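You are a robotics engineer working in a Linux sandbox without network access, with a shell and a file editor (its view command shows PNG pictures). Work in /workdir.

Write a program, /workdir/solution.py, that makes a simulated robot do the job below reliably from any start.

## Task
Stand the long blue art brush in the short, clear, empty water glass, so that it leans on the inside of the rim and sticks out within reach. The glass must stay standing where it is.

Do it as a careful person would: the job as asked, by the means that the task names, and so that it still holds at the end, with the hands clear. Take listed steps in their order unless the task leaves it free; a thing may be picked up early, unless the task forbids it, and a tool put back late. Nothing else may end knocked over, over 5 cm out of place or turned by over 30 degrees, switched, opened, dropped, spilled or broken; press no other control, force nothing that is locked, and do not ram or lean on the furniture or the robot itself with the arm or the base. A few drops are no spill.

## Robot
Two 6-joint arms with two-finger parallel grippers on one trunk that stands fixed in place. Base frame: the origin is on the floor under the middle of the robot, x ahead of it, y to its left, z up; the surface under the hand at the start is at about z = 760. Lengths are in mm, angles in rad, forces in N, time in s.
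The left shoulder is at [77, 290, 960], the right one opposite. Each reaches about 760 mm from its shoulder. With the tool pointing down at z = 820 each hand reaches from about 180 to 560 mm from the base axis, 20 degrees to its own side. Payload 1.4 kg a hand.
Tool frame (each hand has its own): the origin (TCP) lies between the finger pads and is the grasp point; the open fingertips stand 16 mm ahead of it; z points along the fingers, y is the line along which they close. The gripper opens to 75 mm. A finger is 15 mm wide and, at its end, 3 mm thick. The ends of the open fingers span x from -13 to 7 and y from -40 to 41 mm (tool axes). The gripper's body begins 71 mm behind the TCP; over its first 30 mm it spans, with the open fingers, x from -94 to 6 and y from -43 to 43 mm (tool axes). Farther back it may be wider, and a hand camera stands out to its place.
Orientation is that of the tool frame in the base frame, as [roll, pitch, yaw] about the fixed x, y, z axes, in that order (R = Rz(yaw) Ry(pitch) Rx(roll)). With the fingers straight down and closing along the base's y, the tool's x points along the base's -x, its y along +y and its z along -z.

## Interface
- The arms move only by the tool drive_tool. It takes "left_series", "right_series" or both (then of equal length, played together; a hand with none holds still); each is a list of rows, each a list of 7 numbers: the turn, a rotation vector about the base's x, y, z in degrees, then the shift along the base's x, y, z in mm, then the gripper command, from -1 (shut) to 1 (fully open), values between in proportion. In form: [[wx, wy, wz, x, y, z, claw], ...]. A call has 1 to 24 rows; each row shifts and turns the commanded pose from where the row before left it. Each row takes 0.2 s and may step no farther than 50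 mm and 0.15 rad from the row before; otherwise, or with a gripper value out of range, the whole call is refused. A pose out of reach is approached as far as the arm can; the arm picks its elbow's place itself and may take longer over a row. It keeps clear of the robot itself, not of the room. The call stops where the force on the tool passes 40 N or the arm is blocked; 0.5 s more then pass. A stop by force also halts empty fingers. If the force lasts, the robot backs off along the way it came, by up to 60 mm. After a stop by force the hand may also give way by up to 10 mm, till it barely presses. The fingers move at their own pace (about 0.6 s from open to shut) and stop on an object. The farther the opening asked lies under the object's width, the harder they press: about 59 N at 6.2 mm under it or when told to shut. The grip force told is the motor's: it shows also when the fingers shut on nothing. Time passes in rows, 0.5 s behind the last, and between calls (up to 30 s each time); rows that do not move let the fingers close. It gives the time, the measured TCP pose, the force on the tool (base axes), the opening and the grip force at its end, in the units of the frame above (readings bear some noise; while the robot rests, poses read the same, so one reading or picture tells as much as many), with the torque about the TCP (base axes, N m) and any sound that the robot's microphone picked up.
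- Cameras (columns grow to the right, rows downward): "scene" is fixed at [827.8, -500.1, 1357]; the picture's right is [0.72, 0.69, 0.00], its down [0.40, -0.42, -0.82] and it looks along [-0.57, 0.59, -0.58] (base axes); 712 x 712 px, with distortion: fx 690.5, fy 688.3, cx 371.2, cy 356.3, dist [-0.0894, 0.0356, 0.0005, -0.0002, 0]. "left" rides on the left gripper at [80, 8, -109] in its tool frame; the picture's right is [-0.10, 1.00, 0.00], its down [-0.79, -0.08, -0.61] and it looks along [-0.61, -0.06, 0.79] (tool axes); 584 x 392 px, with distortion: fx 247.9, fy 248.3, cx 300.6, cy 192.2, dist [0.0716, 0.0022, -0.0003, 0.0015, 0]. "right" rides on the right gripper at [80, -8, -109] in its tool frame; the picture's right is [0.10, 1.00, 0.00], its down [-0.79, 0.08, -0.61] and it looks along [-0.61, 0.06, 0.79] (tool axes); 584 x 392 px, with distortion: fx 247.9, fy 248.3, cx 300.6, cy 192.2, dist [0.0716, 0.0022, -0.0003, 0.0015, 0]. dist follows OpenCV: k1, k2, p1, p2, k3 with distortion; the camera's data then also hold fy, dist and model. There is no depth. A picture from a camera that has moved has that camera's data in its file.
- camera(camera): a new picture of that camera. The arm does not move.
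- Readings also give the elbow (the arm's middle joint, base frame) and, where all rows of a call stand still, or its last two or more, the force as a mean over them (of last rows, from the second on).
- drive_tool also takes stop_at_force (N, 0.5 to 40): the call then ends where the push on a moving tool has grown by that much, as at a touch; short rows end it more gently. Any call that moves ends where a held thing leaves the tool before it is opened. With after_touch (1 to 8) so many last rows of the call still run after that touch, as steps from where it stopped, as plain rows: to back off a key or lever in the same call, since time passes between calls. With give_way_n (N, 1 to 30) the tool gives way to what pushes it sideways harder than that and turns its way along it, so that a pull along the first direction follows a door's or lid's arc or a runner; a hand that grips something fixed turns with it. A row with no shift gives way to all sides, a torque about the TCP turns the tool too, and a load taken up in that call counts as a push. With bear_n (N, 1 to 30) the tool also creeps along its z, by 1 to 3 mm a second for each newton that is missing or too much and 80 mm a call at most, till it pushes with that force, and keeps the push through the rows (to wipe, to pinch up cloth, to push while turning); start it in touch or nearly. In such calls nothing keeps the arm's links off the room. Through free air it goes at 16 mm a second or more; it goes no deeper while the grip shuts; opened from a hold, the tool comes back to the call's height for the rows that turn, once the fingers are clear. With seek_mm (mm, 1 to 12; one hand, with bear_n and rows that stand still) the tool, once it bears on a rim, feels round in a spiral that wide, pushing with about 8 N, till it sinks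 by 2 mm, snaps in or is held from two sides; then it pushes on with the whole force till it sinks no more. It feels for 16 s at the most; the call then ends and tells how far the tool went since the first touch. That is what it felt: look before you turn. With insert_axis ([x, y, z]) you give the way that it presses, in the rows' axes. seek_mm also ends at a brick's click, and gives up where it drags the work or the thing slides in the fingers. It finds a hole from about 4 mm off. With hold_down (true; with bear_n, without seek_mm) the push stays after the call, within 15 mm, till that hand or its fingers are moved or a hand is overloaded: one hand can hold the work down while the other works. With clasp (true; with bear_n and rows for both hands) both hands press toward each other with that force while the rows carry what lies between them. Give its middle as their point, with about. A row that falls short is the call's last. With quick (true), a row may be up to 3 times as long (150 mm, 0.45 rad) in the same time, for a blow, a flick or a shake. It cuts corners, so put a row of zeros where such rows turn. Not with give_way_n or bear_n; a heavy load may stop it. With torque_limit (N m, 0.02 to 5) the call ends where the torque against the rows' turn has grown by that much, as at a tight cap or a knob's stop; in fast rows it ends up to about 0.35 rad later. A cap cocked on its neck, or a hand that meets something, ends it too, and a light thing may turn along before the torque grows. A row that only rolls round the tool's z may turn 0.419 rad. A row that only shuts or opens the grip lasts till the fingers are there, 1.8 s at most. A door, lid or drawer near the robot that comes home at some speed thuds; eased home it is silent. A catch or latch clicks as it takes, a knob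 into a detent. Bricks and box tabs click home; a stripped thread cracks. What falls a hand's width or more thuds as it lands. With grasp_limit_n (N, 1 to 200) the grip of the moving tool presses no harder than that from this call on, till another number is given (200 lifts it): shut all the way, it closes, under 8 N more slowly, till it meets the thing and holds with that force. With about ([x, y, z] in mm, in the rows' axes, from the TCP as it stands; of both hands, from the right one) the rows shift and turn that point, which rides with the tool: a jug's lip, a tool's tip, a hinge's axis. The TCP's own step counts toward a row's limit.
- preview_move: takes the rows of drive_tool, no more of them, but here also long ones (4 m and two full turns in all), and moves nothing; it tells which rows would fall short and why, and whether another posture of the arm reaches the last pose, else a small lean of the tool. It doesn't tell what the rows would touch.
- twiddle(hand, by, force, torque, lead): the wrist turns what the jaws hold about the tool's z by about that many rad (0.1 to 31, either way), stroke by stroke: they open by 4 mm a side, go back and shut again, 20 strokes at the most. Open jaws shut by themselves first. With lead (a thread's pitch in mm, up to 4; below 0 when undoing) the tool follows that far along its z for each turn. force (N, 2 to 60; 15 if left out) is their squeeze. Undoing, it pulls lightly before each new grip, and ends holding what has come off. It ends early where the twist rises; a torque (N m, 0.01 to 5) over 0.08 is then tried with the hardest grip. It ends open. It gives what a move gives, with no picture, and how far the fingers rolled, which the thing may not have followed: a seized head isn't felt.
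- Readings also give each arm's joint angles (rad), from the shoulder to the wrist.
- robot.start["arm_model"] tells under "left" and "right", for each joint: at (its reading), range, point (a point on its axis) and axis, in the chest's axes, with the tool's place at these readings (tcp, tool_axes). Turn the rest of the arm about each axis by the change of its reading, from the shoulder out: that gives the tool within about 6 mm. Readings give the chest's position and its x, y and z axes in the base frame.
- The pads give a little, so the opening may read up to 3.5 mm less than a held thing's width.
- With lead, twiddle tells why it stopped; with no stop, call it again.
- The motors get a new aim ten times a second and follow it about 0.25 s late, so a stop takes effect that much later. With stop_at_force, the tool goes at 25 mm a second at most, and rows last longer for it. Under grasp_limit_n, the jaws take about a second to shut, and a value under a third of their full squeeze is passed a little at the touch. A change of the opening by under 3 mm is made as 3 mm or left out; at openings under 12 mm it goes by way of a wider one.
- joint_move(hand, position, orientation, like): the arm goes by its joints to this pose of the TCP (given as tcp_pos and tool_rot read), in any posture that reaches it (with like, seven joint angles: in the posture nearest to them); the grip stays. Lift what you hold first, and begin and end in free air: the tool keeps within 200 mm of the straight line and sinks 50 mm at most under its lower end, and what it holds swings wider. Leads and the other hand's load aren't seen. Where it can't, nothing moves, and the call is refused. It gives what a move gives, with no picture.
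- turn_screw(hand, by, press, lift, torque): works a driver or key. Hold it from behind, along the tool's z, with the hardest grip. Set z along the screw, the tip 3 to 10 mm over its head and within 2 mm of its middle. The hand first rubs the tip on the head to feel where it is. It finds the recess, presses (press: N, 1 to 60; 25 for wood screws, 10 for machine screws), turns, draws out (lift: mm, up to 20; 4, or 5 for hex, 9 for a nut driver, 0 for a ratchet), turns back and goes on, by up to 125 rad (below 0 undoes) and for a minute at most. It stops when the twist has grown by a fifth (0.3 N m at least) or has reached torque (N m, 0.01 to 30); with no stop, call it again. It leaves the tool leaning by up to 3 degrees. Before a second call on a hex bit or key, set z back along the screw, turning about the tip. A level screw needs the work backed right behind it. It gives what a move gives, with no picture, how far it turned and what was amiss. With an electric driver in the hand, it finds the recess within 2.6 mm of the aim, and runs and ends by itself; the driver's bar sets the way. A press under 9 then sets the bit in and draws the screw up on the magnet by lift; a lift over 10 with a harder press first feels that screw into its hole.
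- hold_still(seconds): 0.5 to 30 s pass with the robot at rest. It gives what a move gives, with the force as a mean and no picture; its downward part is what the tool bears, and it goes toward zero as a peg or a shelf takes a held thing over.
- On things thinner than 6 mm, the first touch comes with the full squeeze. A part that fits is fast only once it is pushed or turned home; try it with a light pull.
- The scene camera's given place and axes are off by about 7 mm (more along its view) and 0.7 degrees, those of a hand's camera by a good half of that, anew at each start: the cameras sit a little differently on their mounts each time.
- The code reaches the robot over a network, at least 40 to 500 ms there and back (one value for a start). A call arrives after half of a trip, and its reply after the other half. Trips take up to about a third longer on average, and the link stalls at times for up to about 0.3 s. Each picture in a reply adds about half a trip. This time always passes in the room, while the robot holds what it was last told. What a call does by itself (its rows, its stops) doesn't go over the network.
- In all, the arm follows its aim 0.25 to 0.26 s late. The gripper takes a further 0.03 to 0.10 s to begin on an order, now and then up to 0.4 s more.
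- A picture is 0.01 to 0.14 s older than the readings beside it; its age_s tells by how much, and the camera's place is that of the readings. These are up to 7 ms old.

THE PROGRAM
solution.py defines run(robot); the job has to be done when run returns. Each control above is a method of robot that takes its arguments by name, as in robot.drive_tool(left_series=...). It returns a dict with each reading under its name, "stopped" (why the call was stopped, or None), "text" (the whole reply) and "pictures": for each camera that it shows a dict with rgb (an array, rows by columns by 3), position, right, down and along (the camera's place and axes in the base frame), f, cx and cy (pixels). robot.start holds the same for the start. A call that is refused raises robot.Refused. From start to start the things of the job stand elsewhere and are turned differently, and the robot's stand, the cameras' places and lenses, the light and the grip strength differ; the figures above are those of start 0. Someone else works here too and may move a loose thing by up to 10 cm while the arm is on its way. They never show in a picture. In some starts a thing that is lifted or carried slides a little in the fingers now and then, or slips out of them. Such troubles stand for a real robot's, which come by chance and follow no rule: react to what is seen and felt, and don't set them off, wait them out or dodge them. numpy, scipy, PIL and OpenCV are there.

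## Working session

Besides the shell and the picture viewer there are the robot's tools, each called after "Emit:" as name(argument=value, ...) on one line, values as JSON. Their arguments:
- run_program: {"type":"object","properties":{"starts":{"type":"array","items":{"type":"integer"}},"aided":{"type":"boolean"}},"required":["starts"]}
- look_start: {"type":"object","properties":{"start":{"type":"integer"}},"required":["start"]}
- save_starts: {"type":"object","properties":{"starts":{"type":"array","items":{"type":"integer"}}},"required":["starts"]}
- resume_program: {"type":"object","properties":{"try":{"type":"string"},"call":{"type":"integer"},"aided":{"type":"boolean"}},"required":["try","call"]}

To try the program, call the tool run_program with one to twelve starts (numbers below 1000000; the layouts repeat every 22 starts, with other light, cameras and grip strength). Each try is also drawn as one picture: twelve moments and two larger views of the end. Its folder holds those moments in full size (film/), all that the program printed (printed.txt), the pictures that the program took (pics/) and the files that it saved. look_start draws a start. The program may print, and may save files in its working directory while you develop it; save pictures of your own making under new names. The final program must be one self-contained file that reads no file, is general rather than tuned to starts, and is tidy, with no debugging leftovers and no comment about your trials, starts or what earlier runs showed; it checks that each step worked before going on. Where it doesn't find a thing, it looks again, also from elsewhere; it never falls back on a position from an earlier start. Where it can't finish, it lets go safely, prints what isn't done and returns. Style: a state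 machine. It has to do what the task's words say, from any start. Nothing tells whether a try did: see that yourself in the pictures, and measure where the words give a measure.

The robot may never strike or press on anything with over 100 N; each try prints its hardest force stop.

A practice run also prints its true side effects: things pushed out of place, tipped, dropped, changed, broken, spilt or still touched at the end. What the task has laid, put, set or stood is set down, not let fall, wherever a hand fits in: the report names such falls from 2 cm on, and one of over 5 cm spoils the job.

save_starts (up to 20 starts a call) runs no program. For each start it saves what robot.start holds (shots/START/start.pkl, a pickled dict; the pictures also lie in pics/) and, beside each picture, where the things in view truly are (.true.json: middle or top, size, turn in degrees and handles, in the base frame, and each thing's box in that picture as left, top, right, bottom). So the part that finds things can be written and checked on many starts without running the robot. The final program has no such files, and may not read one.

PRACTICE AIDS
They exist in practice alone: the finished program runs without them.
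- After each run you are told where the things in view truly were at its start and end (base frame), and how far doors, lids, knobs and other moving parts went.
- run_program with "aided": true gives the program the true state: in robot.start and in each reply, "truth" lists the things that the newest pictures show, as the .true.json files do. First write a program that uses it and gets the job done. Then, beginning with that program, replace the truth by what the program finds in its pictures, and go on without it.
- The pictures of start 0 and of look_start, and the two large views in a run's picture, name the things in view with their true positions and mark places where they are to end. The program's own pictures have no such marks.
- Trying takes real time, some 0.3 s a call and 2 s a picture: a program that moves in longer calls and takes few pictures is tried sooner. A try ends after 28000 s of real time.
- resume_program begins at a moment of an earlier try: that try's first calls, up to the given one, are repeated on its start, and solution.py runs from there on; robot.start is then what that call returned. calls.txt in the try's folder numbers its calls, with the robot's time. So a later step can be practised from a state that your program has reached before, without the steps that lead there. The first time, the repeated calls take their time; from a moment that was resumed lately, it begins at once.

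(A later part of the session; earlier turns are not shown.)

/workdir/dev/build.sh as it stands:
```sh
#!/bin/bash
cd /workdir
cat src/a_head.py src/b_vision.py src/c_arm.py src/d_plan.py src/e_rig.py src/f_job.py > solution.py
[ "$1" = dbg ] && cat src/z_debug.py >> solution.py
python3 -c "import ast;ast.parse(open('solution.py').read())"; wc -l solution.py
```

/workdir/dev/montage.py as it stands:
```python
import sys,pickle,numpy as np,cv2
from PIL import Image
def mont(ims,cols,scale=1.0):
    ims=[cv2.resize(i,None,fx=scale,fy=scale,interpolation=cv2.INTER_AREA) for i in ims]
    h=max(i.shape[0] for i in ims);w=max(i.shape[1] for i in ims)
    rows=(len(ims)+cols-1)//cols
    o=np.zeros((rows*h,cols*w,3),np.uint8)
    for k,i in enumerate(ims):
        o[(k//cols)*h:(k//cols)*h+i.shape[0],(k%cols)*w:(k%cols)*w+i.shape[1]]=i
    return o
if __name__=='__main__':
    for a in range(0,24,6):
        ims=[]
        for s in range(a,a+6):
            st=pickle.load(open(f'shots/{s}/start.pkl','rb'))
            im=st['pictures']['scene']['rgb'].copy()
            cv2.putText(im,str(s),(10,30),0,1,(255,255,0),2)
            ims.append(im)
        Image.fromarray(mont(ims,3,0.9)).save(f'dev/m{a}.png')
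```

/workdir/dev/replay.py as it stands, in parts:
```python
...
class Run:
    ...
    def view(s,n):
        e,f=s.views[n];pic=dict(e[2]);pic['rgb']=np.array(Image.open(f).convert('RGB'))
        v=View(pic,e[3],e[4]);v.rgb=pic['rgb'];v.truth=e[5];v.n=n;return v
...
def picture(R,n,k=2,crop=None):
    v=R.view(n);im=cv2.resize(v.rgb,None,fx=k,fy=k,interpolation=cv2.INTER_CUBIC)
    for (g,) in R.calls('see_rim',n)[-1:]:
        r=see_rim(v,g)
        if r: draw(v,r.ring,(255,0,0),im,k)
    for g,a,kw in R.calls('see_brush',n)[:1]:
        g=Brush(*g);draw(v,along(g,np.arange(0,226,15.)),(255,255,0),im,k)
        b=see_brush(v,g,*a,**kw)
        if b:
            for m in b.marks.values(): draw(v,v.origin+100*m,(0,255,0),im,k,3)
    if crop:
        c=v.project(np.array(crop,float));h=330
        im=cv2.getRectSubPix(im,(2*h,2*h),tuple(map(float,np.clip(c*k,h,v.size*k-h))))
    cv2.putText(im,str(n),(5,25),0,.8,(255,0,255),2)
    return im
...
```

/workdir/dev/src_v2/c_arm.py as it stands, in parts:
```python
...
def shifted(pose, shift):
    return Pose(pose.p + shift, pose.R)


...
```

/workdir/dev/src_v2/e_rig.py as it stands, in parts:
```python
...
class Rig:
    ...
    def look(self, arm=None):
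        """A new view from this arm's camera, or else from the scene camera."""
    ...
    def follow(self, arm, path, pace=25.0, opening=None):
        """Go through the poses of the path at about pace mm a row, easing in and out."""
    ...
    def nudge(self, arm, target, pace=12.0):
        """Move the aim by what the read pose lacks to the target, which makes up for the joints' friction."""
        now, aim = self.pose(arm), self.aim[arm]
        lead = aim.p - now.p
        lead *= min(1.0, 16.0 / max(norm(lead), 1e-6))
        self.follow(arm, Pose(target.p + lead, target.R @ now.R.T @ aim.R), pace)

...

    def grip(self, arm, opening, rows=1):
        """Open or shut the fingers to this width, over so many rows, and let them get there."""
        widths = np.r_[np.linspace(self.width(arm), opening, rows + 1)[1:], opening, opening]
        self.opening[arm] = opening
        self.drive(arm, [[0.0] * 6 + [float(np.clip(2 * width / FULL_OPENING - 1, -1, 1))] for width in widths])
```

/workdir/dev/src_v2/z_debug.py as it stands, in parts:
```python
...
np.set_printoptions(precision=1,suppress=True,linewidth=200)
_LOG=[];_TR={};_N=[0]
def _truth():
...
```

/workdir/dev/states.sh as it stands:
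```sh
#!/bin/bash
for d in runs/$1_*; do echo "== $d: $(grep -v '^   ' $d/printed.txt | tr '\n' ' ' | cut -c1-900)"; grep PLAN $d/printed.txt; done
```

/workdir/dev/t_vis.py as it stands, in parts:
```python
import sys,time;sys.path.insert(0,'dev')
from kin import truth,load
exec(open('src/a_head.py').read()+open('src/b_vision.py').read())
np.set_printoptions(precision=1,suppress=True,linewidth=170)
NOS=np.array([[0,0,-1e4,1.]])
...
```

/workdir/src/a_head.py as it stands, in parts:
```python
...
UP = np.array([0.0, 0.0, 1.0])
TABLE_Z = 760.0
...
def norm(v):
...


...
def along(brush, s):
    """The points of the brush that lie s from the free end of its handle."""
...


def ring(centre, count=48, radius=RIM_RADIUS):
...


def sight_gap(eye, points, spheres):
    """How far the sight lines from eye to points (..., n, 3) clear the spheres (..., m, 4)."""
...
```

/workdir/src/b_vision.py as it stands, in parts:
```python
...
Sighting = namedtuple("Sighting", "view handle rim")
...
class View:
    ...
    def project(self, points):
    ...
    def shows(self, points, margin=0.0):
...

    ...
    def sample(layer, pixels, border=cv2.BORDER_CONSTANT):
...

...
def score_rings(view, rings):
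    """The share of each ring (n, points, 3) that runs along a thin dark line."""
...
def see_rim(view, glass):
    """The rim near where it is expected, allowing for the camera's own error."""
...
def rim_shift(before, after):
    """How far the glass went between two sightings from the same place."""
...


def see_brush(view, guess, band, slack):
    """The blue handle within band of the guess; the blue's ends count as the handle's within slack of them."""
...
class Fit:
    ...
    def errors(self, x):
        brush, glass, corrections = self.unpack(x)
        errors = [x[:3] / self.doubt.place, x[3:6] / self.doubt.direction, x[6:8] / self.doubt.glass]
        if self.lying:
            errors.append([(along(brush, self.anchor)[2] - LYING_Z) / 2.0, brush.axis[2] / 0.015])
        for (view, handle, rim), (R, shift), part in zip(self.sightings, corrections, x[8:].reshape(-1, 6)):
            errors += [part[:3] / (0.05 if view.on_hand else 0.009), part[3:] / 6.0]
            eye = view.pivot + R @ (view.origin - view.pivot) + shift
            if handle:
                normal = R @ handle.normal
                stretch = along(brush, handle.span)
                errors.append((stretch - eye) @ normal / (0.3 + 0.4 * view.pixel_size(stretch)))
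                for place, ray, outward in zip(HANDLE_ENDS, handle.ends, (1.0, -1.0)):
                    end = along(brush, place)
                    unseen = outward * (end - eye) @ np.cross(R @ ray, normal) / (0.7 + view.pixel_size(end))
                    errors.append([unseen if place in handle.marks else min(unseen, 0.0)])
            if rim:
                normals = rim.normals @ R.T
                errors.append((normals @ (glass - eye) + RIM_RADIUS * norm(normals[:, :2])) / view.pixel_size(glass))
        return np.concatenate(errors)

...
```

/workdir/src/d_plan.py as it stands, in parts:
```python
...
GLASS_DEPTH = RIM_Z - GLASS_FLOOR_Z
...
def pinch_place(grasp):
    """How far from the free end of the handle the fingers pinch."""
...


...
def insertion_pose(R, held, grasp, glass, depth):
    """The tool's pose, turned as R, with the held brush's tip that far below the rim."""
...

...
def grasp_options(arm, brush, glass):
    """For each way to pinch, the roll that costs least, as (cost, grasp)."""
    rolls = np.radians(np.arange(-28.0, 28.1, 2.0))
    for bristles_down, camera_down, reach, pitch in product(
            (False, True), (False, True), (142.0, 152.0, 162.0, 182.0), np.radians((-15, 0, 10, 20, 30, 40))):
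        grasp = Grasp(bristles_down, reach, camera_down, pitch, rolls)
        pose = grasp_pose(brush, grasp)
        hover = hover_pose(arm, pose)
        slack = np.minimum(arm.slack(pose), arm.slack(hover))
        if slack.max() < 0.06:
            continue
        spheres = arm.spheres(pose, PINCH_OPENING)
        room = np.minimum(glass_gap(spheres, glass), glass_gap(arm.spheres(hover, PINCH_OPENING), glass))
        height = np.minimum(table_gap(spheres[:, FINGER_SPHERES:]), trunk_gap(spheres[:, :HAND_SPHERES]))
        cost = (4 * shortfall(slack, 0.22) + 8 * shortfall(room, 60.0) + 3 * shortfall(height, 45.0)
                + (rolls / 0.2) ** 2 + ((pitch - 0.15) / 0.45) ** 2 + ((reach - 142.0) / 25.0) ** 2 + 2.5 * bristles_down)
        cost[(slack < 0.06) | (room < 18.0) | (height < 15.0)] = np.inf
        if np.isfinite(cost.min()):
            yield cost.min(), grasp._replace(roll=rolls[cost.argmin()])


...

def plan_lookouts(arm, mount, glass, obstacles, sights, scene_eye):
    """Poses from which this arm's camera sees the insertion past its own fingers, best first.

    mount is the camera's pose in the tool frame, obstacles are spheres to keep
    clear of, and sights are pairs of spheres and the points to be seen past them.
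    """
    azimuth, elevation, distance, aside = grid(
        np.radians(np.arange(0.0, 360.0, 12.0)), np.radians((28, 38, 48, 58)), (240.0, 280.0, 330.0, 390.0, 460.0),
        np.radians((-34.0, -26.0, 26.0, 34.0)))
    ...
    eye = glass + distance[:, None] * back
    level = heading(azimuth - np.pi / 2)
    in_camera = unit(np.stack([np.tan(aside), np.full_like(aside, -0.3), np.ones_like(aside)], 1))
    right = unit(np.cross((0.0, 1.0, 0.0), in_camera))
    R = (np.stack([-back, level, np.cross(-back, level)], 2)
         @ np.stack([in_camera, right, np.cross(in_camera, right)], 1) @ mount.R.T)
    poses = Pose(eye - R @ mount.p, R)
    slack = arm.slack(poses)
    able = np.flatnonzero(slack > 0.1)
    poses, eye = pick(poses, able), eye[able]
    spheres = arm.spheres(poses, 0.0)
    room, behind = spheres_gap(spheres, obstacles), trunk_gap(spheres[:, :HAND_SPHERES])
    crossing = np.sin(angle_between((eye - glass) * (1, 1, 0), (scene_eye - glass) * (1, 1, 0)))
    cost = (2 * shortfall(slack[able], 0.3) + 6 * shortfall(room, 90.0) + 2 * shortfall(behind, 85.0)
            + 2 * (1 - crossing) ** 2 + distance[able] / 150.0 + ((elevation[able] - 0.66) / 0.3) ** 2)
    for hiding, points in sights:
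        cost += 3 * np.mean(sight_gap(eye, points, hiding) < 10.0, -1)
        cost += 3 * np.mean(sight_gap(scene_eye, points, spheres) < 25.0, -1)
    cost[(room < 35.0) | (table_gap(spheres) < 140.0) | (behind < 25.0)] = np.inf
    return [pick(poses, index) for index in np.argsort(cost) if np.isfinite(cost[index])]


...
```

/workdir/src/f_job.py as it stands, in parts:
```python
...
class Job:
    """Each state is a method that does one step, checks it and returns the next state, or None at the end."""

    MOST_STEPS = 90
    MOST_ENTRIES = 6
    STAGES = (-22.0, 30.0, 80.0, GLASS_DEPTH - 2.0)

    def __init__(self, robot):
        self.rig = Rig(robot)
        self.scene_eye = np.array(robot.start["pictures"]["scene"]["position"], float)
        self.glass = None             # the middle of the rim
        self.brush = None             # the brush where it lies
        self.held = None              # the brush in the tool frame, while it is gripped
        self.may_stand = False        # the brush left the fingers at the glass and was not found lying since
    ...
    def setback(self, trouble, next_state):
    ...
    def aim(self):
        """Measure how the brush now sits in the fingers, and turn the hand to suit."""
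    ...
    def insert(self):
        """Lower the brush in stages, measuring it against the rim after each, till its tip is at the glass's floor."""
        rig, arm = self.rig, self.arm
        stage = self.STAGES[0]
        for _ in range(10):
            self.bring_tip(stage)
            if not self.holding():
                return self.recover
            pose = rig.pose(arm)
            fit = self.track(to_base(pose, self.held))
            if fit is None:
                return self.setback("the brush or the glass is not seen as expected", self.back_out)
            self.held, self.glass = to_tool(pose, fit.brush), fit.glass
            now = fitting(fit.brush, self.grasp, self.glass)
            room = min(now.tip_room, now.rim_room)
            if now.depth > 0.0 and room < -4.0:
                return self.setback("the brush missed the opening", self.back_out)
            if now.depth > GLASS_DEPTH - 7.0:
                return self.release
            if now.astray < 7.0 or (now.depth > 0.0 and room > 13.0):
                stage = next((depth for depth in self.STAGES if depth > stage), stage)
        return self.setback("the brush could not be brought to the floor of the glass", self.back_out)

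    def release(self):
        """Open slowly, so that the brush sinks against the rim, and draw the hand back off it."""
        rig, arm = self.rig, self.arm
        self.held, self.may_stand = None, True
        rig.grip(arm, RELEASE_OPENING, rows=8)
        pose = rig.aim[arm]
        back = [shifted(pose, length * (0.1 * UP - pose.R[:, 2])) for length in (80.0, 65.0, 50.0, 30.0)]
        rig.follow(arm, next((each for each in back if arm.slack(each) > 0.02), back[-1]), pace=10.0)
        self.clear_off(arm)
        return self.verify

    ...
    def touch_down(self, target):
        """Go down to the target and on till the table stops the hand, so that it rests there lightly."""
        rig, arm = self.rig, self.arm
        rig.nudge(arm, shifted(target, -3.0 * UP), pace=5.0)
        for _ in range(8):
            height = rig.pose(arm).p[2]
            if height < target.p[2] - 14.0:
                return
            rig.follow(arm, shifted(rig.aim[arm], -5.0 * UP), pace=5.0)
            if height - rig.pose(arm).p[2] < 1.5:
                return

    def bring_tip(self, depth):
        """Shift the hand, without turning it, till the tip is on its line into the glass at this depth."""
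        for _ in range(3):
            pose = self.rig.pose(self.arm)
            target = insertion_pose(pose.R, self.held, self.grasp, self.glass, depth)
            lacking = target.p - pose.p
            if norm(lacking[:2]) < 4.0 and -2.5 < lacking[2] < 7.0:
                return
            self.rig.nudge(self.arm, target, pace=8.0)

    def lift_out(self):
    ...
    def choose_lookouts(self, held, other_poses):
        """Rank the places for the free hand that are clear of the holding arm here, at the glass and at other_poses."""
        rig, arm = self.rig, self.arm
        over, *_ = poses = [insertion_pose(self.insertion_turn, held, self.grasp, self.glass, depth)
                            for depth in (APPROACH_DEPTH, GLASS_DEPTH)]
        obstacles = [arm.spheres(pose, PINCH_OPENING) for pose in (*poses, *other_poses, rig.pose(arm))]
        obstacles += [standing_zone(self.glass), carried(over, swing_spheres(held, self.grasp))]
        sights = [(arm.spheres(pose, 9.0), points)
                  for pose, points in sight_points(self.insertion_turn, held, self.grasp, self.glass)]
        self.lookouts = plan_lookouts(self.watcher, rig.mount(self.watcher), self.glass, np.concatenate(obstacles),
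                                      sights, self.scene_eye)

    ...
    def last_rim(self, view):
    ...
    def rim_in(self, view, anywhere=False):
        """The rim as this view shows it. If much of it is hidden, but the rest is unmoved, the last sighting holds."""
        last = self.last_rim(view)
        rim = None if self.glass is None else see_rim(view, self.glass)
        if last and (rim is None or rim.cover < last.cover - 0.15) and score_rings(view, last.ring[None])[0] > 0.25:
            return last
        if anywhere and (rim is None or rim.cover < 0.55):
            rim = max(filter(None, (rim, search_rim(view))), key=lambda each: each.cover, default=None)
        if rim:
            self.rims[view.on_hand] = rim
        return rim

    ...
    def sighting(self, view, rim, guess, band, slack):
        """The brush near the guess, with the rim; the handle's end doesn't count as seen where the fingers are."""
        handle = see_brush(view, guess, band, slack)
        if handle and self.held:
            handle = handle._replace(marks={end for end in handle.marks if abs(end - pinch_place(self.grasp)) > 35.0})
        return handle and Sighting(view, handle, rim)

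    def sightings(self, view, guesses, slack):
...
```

View /workdir/dev/a.png

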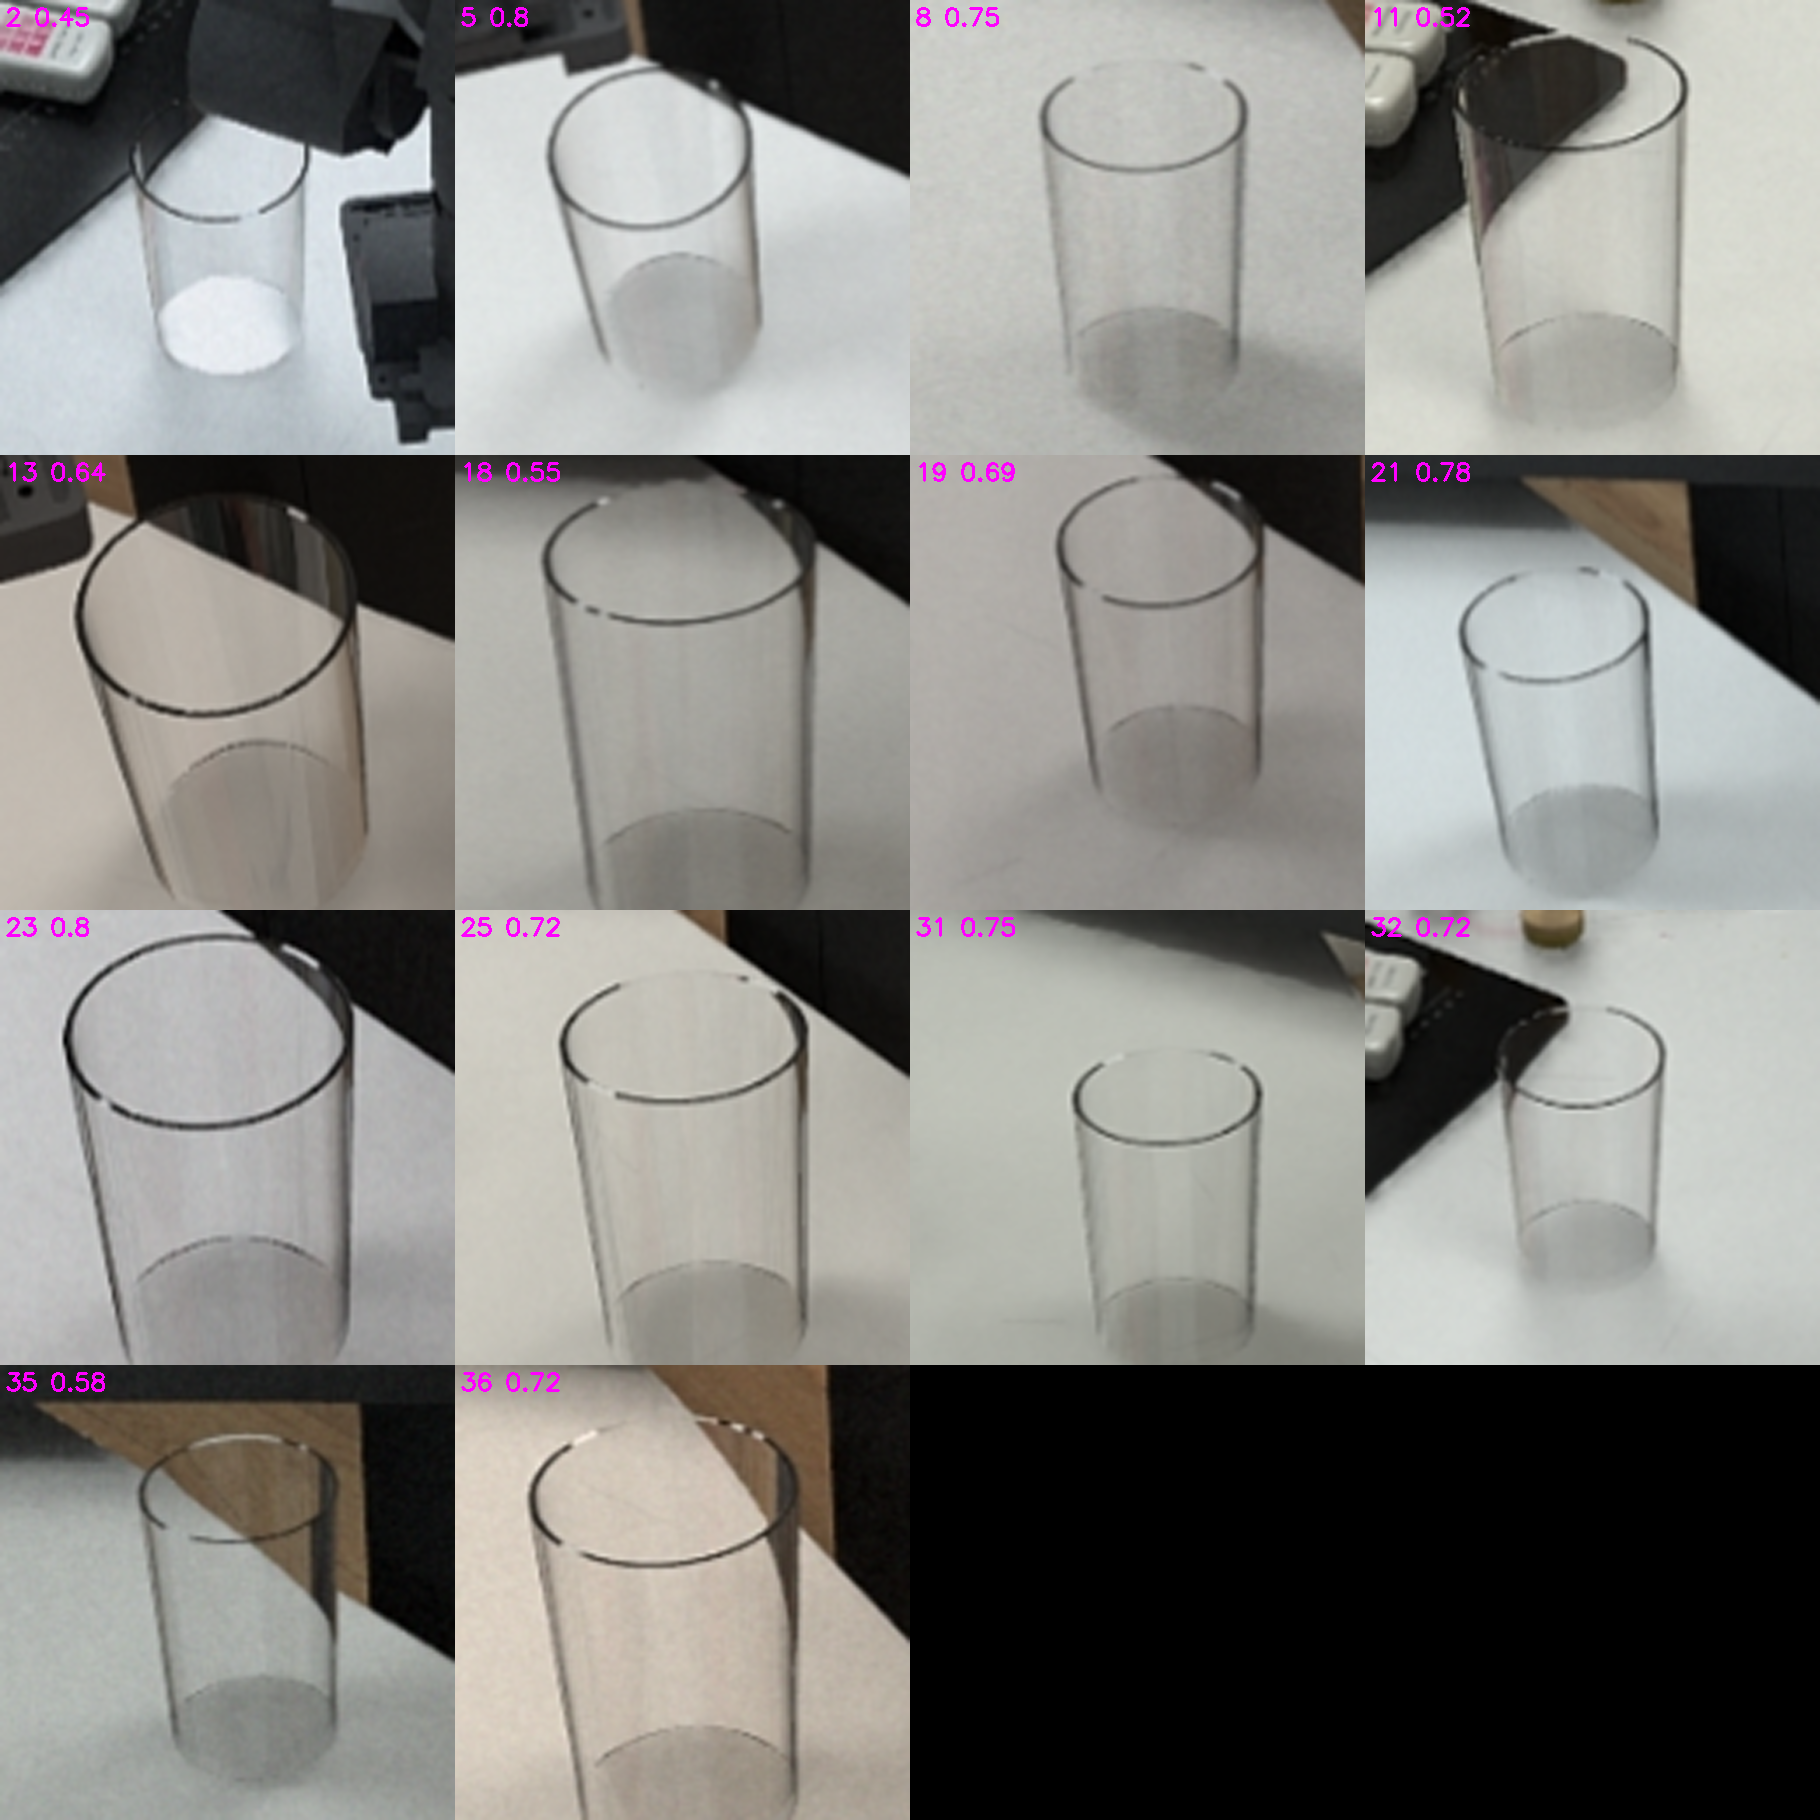

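```bash
cd /workdir && sed -i 's/for m in b.marks.values(): draw(v,v.origin+100\*m,(0,255,0),im,k,3)/for pl,m in zip(HANDLE_ENDS,b.ends): draw(v,v.origin+100*m,(0,255,0) if pl in b.marks else (255,128,0),im,k,3)/' dev/replay.py && python3 dev/replay.py 6:2 1.5 35 38 42 63
```

```text
(no output)
```

View /workdir/dev/a.png

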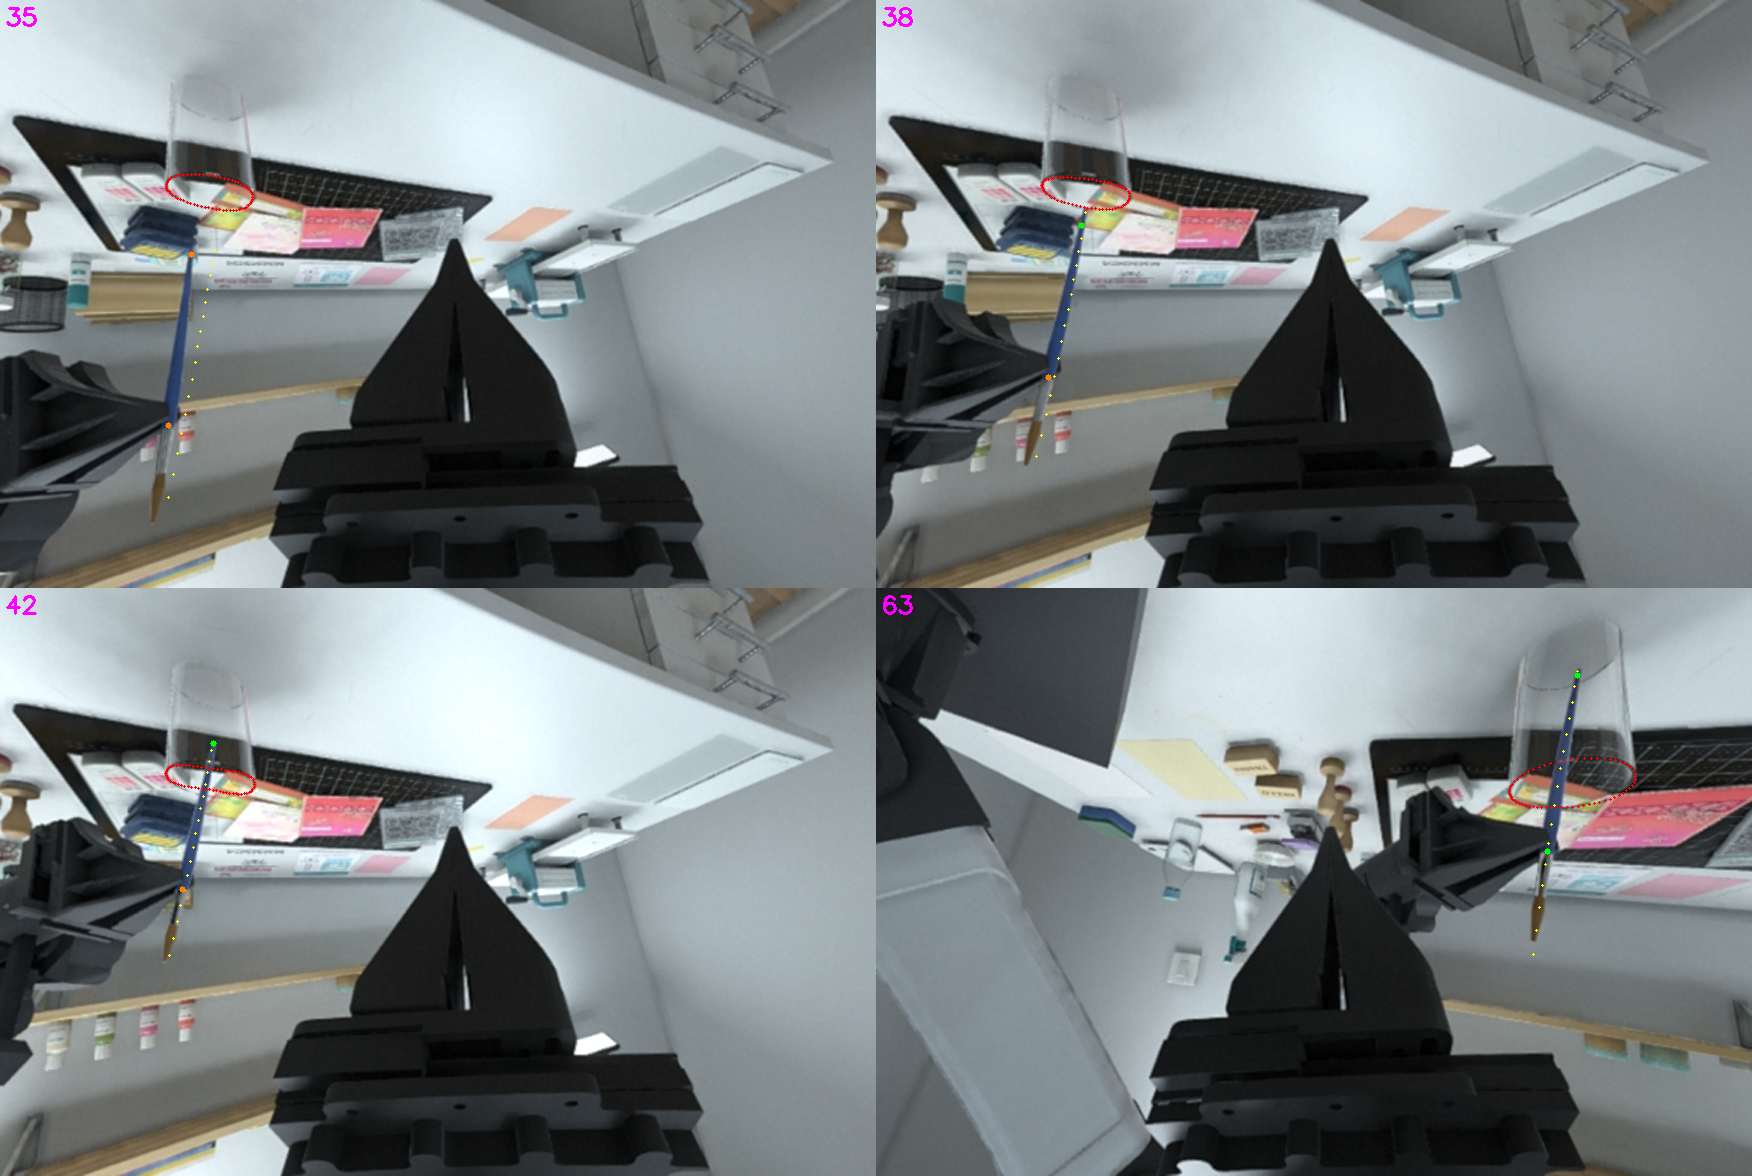

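```bash
cd /workdir && python3 - <<'EOF'
def sub(p,*pairs):
    s=open(p).read()
    for a,b in pairs:
        assert s.count(a)==1,(p,a,s.count(a))
        s=s.replace(a,b)
    open(p,'w').write(s)
sub('src/e_rig.py',('''    def grip(self, arm''','''    def trail(self, arm):
        """How far the hand stays above its aim, by friction or because something bears it."""
        return self.pose(arm).p[2] - self.aim[arm].p[2]

    def ease(self, arm, trail):
        """Stop pushing down: raise the aim till the hand stays no more than trail above it."""
        if self.trail(arm) > trail + 2.0:
            self.follow(arm, shifted(self.aim[arm], (self.trail(arm) - trail) * UP))

    def grip(self, arm'''))
sub('src/f_job.py',
('''            self.bring_tip(stage)
''','''            borne = self.bring_tip(stage)
'''),
('''            if now.depth > 0.0 and room < -4.0:
                return self.setback("the brush missed the opening", self.back_out)
            if now.depth > GLASS_DEPTH - 7.0:
                return self.release
''','''            if now.depth > 0.0 and room < -4.0:
                return self.setback("the brush missed the opening", self.back_out)
            if now.depth > GLASS_DEPTH - (30.0 if borne else 8.0):
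                return self.release
            if borne:
                return self.setback("something stopped the brush above the floor of the glass", self.back_out)
'''),
("80.0, GLASS_DEPTH - 2.0)","78.0, GLASS_DEPTH - 3.0)"),
('''        self.held, self.may_stand = None, True
''','''        self.held, self.may_stand = None, True
        rig.ease(arm, 4.0)
'''),
('''            height = rig.pose(arm).p[2]
            if height < target.p[2] - 14.0:
                return
            rig.follow(arm, shifted(rig.aim[arm], -5.0 * UP), pace=5.0)
            if height - rig.pose(arm).p[2] < 1.5:
                return
''','''            height = rig.pose(arm).p[2]
            rig.follow(arm, shifted(rig.aim[arm], -5.0 * UP), pace=5.0)
            if height - rig.pose(arm).p[2] < 1.5 or height < target.p[2] - 10.0:
                break
        rig.ease(arm, 9.0)
'''),
('''        """Shift the hand, without turning it, till the tip is on its line into the glass at this depth."""
        for _ in range(3):
            pose = self.rig.pose(self.arm)
            target = insertion_pose(pose.R, self.held, self.grasp, self.glass, depth)
            lacking = target.p - pose.p
            if norm(lacking[:2]) < 4.0 and -2.5 < lacking[2] < 7.0:
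                return
            self.rig.nudge(self.arm, target, pace=8.0)
''','''        """Shift the hand till the tip is on its line into the glass at this depth; True if something bears it first."""
        rig, arm = self.rig, self.arm
        for _ in range(3):
            pose = rig.pose(arm)
            target = insertion_pose(pose.R, self.held, self.grasp, self.glass, depth)
            lacking = target.p - pose.p
            if norm(lacking[:2]) < 4.0 and -3.5 < lacking[2] < 7.0:
                break
            rig.nudge(arm, target, pace=8.0)
            if lacking[2] < -3.5 and pose.p[2] - rig.pose(arm).p[2] < 1.2 and rig.trail(arm) > 12.0:
                return True
        return False
'''),
('''        """The rim as this view shows it. If much of it is hidden, but the rest is unmoved, the last sighting holds."""
        last = self.last_rim(view)
        rim = None if self.glass is None else see_rim(view, self.glass)
        if last and (rim is None or rim.cover < last.cover - 0.15) and score_rings(view, last.ring[None])[0] > 0.25:
            return last
''','''        """The rim as this view shows it; a fuller sighting from the same place holds while the rim is still there."""
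        last = self.last_rim(view)
        rim = None if self.glass is None else see_rim(view, self.glass)
        if last and score_rings(view, last.ring[None])[0] > 0.25:
            if rim is None or rim.cover <= (last.cover if norm(rim_shift(last, rim)) < 8.0 else min(last.cover, 0.55)):
                return last
'''),
('''        """The brush near the guess, with the rim; the handle's end doesn't count as seen where the fingers are."""
        handle = see_brush(view, guess, band, slack)
        if handle and self.held:
            handle = handle._replace(marks={end for end in handle.marks if abs(end - pinch_place(self.grasp)) > 35.0})
        return handle and Sighting(view, handle, rim)
''','''        """The brush near the guess, with the rim. An end of the handle isn't trusted in the glass or at the fingers."""
        handle = see_brush(view, guess, band, slack)
        if handle is None:
            return None
        marks = {end for end in handle.marks if along(guess, end)[2] > rim.ring[:, 2].mean()
                 and not (self.held and abs(end - pinch_place(self.grasp)) < 35.0)}
        return Sighting(view, handle._replace(marks=marks), rim)
'''),
('''                                      sights, self.scene_eye)''','''                                      sights, rig.look())'''),
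)
sub('src/d_plan.py',
("(142.0, 152.0, 162.0, 182.0)","(146.0, 156.0, 166.0, 184.0)"),
("((reach - 142.0) / 25.0) ** 2","((reach - 156.0) / 20.0) ** 2"),
('''def plan_lookouts(arm, mount, glass, obstacles, sights, scene_eye):''','''def backdrop_darkness(scene, eyes, glass):
    """How dark the table is (0 to 1) where it lies behind the rim for each of these eyes, going by the scene view."""
    lines = ring(glass, 12) - eyes[:, None]
    behind = eyes[:, None] + lines * (TABLE_Z - eyes[:, None, 2:]) / lines[..., 2:]
    darkness = np.percentile(scene.grey, 85) - scene.sample(scene.grey, scene.project(behind))
    return np.where(scene.shows(behind), np.clip(darkness - 0.3, 0.0, 1.0), 0.3).mean(-1)


def plan_lookouts(arm, mount, glass, obstacles, sights, scene):'''),
('''    able = np.flatnonzero(slack > 0.1)
    poses, eye = pick''','''    able = np.flatnonzero(slack > 0.1)
    if not able.size:
        return []
    poses, eye = pick'''),
("(scene_eye - glass) * (1, 1, 0)))","(scene.origin - glass) * (1, 1, 0)))"),
('''((elevation[able] - 0.66) / 0.3) ** 2)
''','''((elevation[able] - 0.66) / 0.3) ** 2
            + 2.5 * backdrop_darkness(scene, eye, glass))
'''),
("sight_gap(scene_eye, points, spheres)","sight_gap(scene.origin, points, spheres)"),
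)
sub('src/b_vision.py',
('''                    errors.append([unseen if place in handle.marks else min(unseen, 0.0)])
''','''                    errors.append([min(unseen, 0.4 * unseen if place in handle.marks else 0.0)])
'''))
sub('src/z_debug.py',
("_LOG=[];","""import builtins as _bi
_DF=open('debug.txt','w')
def print(*a,**k):
    _bi.print(*a,file=_DF,flush=True)
    if not str(a[0]).startswith('   '): _bi.print(*a)
_LOG=[];"""))
EOF
sed -i 's/printed.txt/debug.txt/g' dev/states.sh; cat dev/t_plan.py
```

```text
import sys,time;sys.path.insert(0,'dev')
from kin import truth,load
exec(''.join(open(f'src/{n}.py').read() for n in('a_head','b_vision','c_arm','d_plan')))
np.set_printoptions(precision=1,suppress=True,linewidth=170)
rng=np.random.default_rng(int(sys.argv[1]) if len(sys.argv)>1 else 0)
def mv():
    if len(sys.argv)<2: return np.zeros(3)
    return heading(rng.uniform(0,7))*rng.uniform(40,100)
for s in range(22):
    st=load(s);T=truth(s);t0=time.time()
    arms=[Arm(h,st) for h in('left','right')]
    P0={a:Pose(np.array(st[a.side+'_tcp_pos']),Rotation.from_euler('xyz',st[a.side+'_tool_rot']).as_matrix()) for a in arms}
    G=np.array(T['brush water glass']['centre']);G[2]=870
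    b=T['art brush'];u=heading(np.radians(b['yaw']));B=Brush(np.array(b['centre'])-u*112.5,u)
    if s%2: G=G+mv()
    else: B=Brush(B.butt+mv(),u)
    eye=st['pictures']['scene']['position']
    r=plan_job(arms,B,G,eye,Counter());t1=time.time()
    if r is None: print(s,'NONE',G,along(B,112.),b['yaw'],glass_gap(brush_spheres(B),G));continue
    arm,g,R=r
    pose=grasp_pose(B,g);held=to_tool(pose,B)
    ic=plan_insertion(arm,held,g,G,[eye])[1]
    fin=insertion_pose(R,held,g,G,GLASS_DEPTH);ent=insertion_pose(R,held,g,G,APPROACH_DEPTH)
    up=R@lower_end(held,g)[1]
    other=arms[1] if arm is arms[0] else arms[0]
    c=st['pictures'][other.side];P=P0[other]
    mount=Pose((c['position']-P.p)@P.R,P.R.T@np.stack([c['right'],c['down'],c['along']],1))
    sights=[(arm.spheres(p,9.),pts) for p,pts in sight_points(R,held,g,G)]
    L=plan_lookouts(other,mount,G,np.concatenate([x for x,_ in sights]+[standing_zone(G),arm.spheres(pose,34.),arm.spheres(ent,9.),arm.spheres(P0[arm],75.)]),sights,eye)
    if not L: print(s,'NO LOOKOUT',arm.side,g,fin.p,R[:,2],G,pose.p);continue
    e=L[0].p+L[0].R@mount.p-G
    t2=time.time()
    r1=route(other,P,L[0],G,arm.spheres(P0[arm],75.));W=other.spheres(L[0],0.)
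    r2=route(arm,P0[arm],hover_pose(arm,pose),G,W)
    r3=route(arm,hover_pose(arm,pose),ent,G,W,swing_spheres(held,g))
    ln=lambda r: r and int(norm(np.diff(r.p,axis=0)).sum())
    print(s,arm.side[0],'bristle' if g.bristles_down else 'handle ','A' if g.camera_down else 'B',g.reach,'p %3.0f r %3.0f'%(np.degrees(g.pitch),np.degrees(g.roll)),'sl %.2f'%arm.slack(pose),'room %3.0f'%glass_gap(arm.spheres(pose,34),G),
      '| ic %.2f lean %2.0f y %3.0f sl %.2f room %.0f h %3.0f tilt %.0f'%(ic,np.degrees(np.arccos(up[2])),np.degrees(np.arcsin(R[2,1])),min(arm.slack(ent),arm.slack(fin)),glass_gap(arm.spheres(fin,60),G),table_gap(arm.spheres(fin,60)),np.degrees(np.arccos(-R[2,2]))),
      '| look',len(L),'az %.0f d %.0f'%(np.degrees(np.arctan2(e[1],e[0])),norm(e)),'routes',ln(r1),ln(r2),ln(r3),r3 and int(glass_gap(carried(r3,swing_spheres(held,g)),G).min()),'t %.1f %.1f'%(t1-t0,time.time()-t2))
```

```bash
cd /workdir && sed -i "s/arm.spheres(P0\[arm\],75.)\]),sights,eye)/arm.spheres(P0[arm],75.)]),sights,View(st['pictures']['scene'],np.concatenate([a.spheres(P0[a],75.) for a in arms])))/; s/'az %.0f d %.0f'%(np.degrees(np.arctan2(e\[1\],e\[0\])),norm(e))/'az %.0f el %.0f d %.0f'%(np.degrees(np.arctan2(e[1],e[0])),np.degrees(np.arcsin(e[2]\/norm(e))),norm(e))/" dev/t_plan.py && python3 dev/t_plan.py | cut -c1-200; python3 dev/t_vis.py | awk '{print}' | cut -c1-120 | sort -t'[' -k3 | awk 'NR%4==0'
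```

```text
0 l bristle B 166.0 p  20 r   0 sl 0.99 room 290 | ic 0.25 lean 19 y -19 sl 0.32 room 32 h  82 tilt 71 | look 143 az -120 el 38 d 330 routes 245 292 541 53 t 0.5 1.3
1 l handle  B 166.0 p  30 r  12 sl 1.10 room  41 | ic 0.00 lean 13 y -13 sl 0.37 room 40 h 102 tilt 61 | look 191 az -120 el 38 d 330 routes 136 312 606 24 t 0.6 1.5
2 l handle  A 156.0 p   0 r  -4 sl 0.36 room  61 | ic 0.78 lean 14 y  13 sl 0.63 room 42 h  66 tilt 84 | look 96 az -132 el 28 d 330 routes 171 303 544 54 t 0.7 1.2
3 l handle  B 146.0 p  10 r  22 sl 0.38 room  19 | ic 4.56 lean  9 y  -7 sl 0.24 room 12 h  71 tilt 74 | look 29 az -84 el 28 d 390 routes 348 399 510 54 t 0.5 1.1
4 l handle  B 156.0 p  30 r   0 sl 0.48 room  88 | ic 2.74 lean 19 y -19 sl 0.06 room 31 h  85 tilt 62 | look 165 az -120 el 38 d 330 routes 269 325 568 54 t 0.5 1.5
5 l handle  A 156.0 p   0 r  -2 sl 0.35 room  55 | ic 0.65 lean 14 y  13 sl 0.53 room 42 h  66 tilt 84 | look 156 az -120 el 38 d 330 routes 133 548 582 54 t 0.7 2.4
6 r bristle B 166.0 p  20 r   0 sl 0.83 room 126 | ic 0.18 lean 13 y  13 sl 0.32 room 33 h  89 tilt 71 | look 20 az 120 el 28 d 460 routes 366 389 463 53 t 0.6 0.8
7 l handle  A 156.0 p   0 r   0 sl 0.71 room  62 | ic 0.64 lean 14 y  13 sl 0.49 room 42 h  66 tilt 84 | look 169 az -96 el 38 d 330 routes 175 223 736 20 t 0.9 2.1
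8 l bristle B 156.0 p  20 r   4 sl 0.77 room  51 | ic 0.61 lean 13 y -13 sl 0.33 room 26 h  79 tilt 71 | look 201 az -96 el 38 d 330 routes 259 296 478 54 t 0.6 1.6
9 l handle  B 166.0 p  20 r -14 sl 0.20 room 156 | ic 0.17 lean 13 y -13 sl 0.32 room 33 h  89 tilt 71 | look 202 az -96 el 38 d 330 routes 267 395 491 53 t 0.7 1.2
10 r handle  B 156.0 p  30 r  10 sl 0.29 room  90 | ic 0.00 lean 13 y  13 sl 0.44 room 31 h  93 tilt 61 | look 75 az 132 el 28 d 330 routes 421 377 558 54 t 0.8 1.0
11 l handle  A 156.0 p  10 r  10 sl 0.15 room 132 | ic 1.91 lean 14 y  13 sl 0.30 room 43 h  46 tilt 94 | look 49 az -72 el 28 d 330 routes 289 538 580 54 t 0.8 1.4
12 l handle  B 156.0 p  20 r -12 sl 0.13 room 259 | ic 0.45 lean 13 y -13 sl 0.31 room 26 h  79 tilt 71 | look 220 az -108 el 38 d 330 routes 225 325 531 53 t 0.9 1.7
13 l handle  B 166.0 p  20 r   0 sl 0.43 room 136 | ic 0.17 lean 13 y -13 sl 0.33 room 33 h  89 tilt 71 | look 168 az -132 el 38 d 330 routes 111 330 566 53 t 1.0 1.1
14 l handle  B 166.0 p  20 r   0 sl 0.45 room 148 | ic 0.17 lean 13 y -13 sl 0.32 room 33 h  89 tilt 71 | look 199 az -144 el 38 d 330 routes 141 231 514 53 t 0.8 1.2
15 l bristle B 166.0 p  20 r   0 sl 1.15 room 109 | ic 0.00 lean 13 y -13 sl 0.32 room 33 h  89 tilt 71 | look 205 az -108 el 38 d 330 routes 175 222 527 54 t 0.7 2.0
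16 l handle  A 156.0 p -15 r   0 sl 0.29 room 228 | ic 0.00 lean 13 y  13 sl 0.43 room 39 h  86 tilt 75 | look 187 az -120 el 38 d 330 routes 142 342 603 54 t 0.7 1.3
17 l handle  A 156.0 p  10 r   2 sl 0.37 room  55 | ic 2.26 lean 18 y  13 sl 0.33 room 42 h  57 tilt 88 | look 154 az -72 el 38 d 330 routes 215 283 600 52 t 0.6 1.1
18 l bristle B 166.0 p  20 r   0 sl 0.92 room  68 | ic 0.17 lean 13 y -13 sl 0.31 room 33 h  89 tilt 71 | look 199 az -108 el 38 d 330 routes 136 234 514 53 t 0.7 1.5
19 l bristle A 156.0 p   0 r   0 sl 0.58 room  83 | ic 0.64 lean 14 y  13 sl 0.51 room 42 h  66 tilt 84 | look 149 az -96 el 38 d 330 routes 254 248 700 34 t 1.1 1.4
20 l bristle A 166.0 p   0 r   0 sl 0.20 room 123 | ic 0.35 lean 13 y  13 sl 0.28 room 52 h  63 tilt 90 | look 177 az -120 el 38 d 330 routes 142 358 577 53 t 1.0 1.3
21 l handle  B 166.0 p  20 r   0 sl 1.09 room 172 | ic 0.17 lean 13 y -13 sl 0.31 room 33 h  89 tilt 71 | look 196 az -120 el 38 d 330 routes 186 218 572 53 t 0.8 1.6
12 cover 0.95 raw [  4.5 -13.1   0. ] dG [ -0.6 -11.3   0. ] dB [-3.5 -9.4 -0.5] ang 1.9 like 0.98 [0.0, 166.0] mis 0.5 
24 cover 0.98 raw [ 8.6 -3.4  0. ] dG [ 2.6 -1.8  0. ] dB [ 2.9 -3.9 -0.6] ang 1.3 like 0.96 [0.0, 166.0] mis 0.5 t 0.7 
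9 cover 1.00 raw [ 4.7 -5.5  0. ] dG [ 3.9 -3.3  0. ] dB [ 3.4 -5.1 -0.6] ang 0.2 like 0.93 [0.0, 166.0] mis 0.5 t 0.9 0
27 cover 0.98 raw [-2.3 -7.4  0. ] dG [ 5.8 -3.4  0. ] dB [ 6.  -5.1 -0.6] ang 0.8 like 0.98 [0.0, 166.0] mis 0.8 t 0.7 
31 cover 0.80 raw [23.  29.4  0. ] dG [-0.6 13.1  0. ] dB [-2.7 10.4 -0.6] ang 0.9 like 0.92 [0.0, 166.0] mis 0.9 t 1.1 
35 cover 0.62 raw [-8.2  4.4  0. ] dG [-2.3  3.1  0. ] dB [-0.7  4.7 -0.6] ang 1.6 like 0.96 [0.0, 166.0] mis 0.8 t 1.0 
4 cover 1.00 raw [-8.7  3.   0. ] dG [-3.6  0.4  0. ] dB [-5.3 -0.6 -0.2] ang 0.3 like 0.98 [0.0, 166.0] mis 0.7 t 0.8 0
36 cover 0.73 raw [7.1 0.2 0. ] dG [1.2 0.7 0. ] dB [ 1.8  0.2 -0.6] ang 0.8 like 0.95 [0.0, 166.0] mis 0.6 t 0.7 0.1 0.
21 cover 0.78 raw [14.1 -8.1  0. ] dG [21.  -6.9  0. ] dB [19.1 -7.1 -0.4] ang 0.3 like 0.99 [0.0, 166.0] mis 0.5 t 0.9 
13 cover 0.64 raw [4.  0.8 0. ] dG [8.2 0.  0. ] dB [ 6.1  1.3 -0.5] ang 1.1 like 0.95 [0.0, 166.0] mis 0.4 t 0.9 0.1 0.
```

```bash
cd /workdir && dev/build.sh dbg
```

```text
1524 solution.py
```

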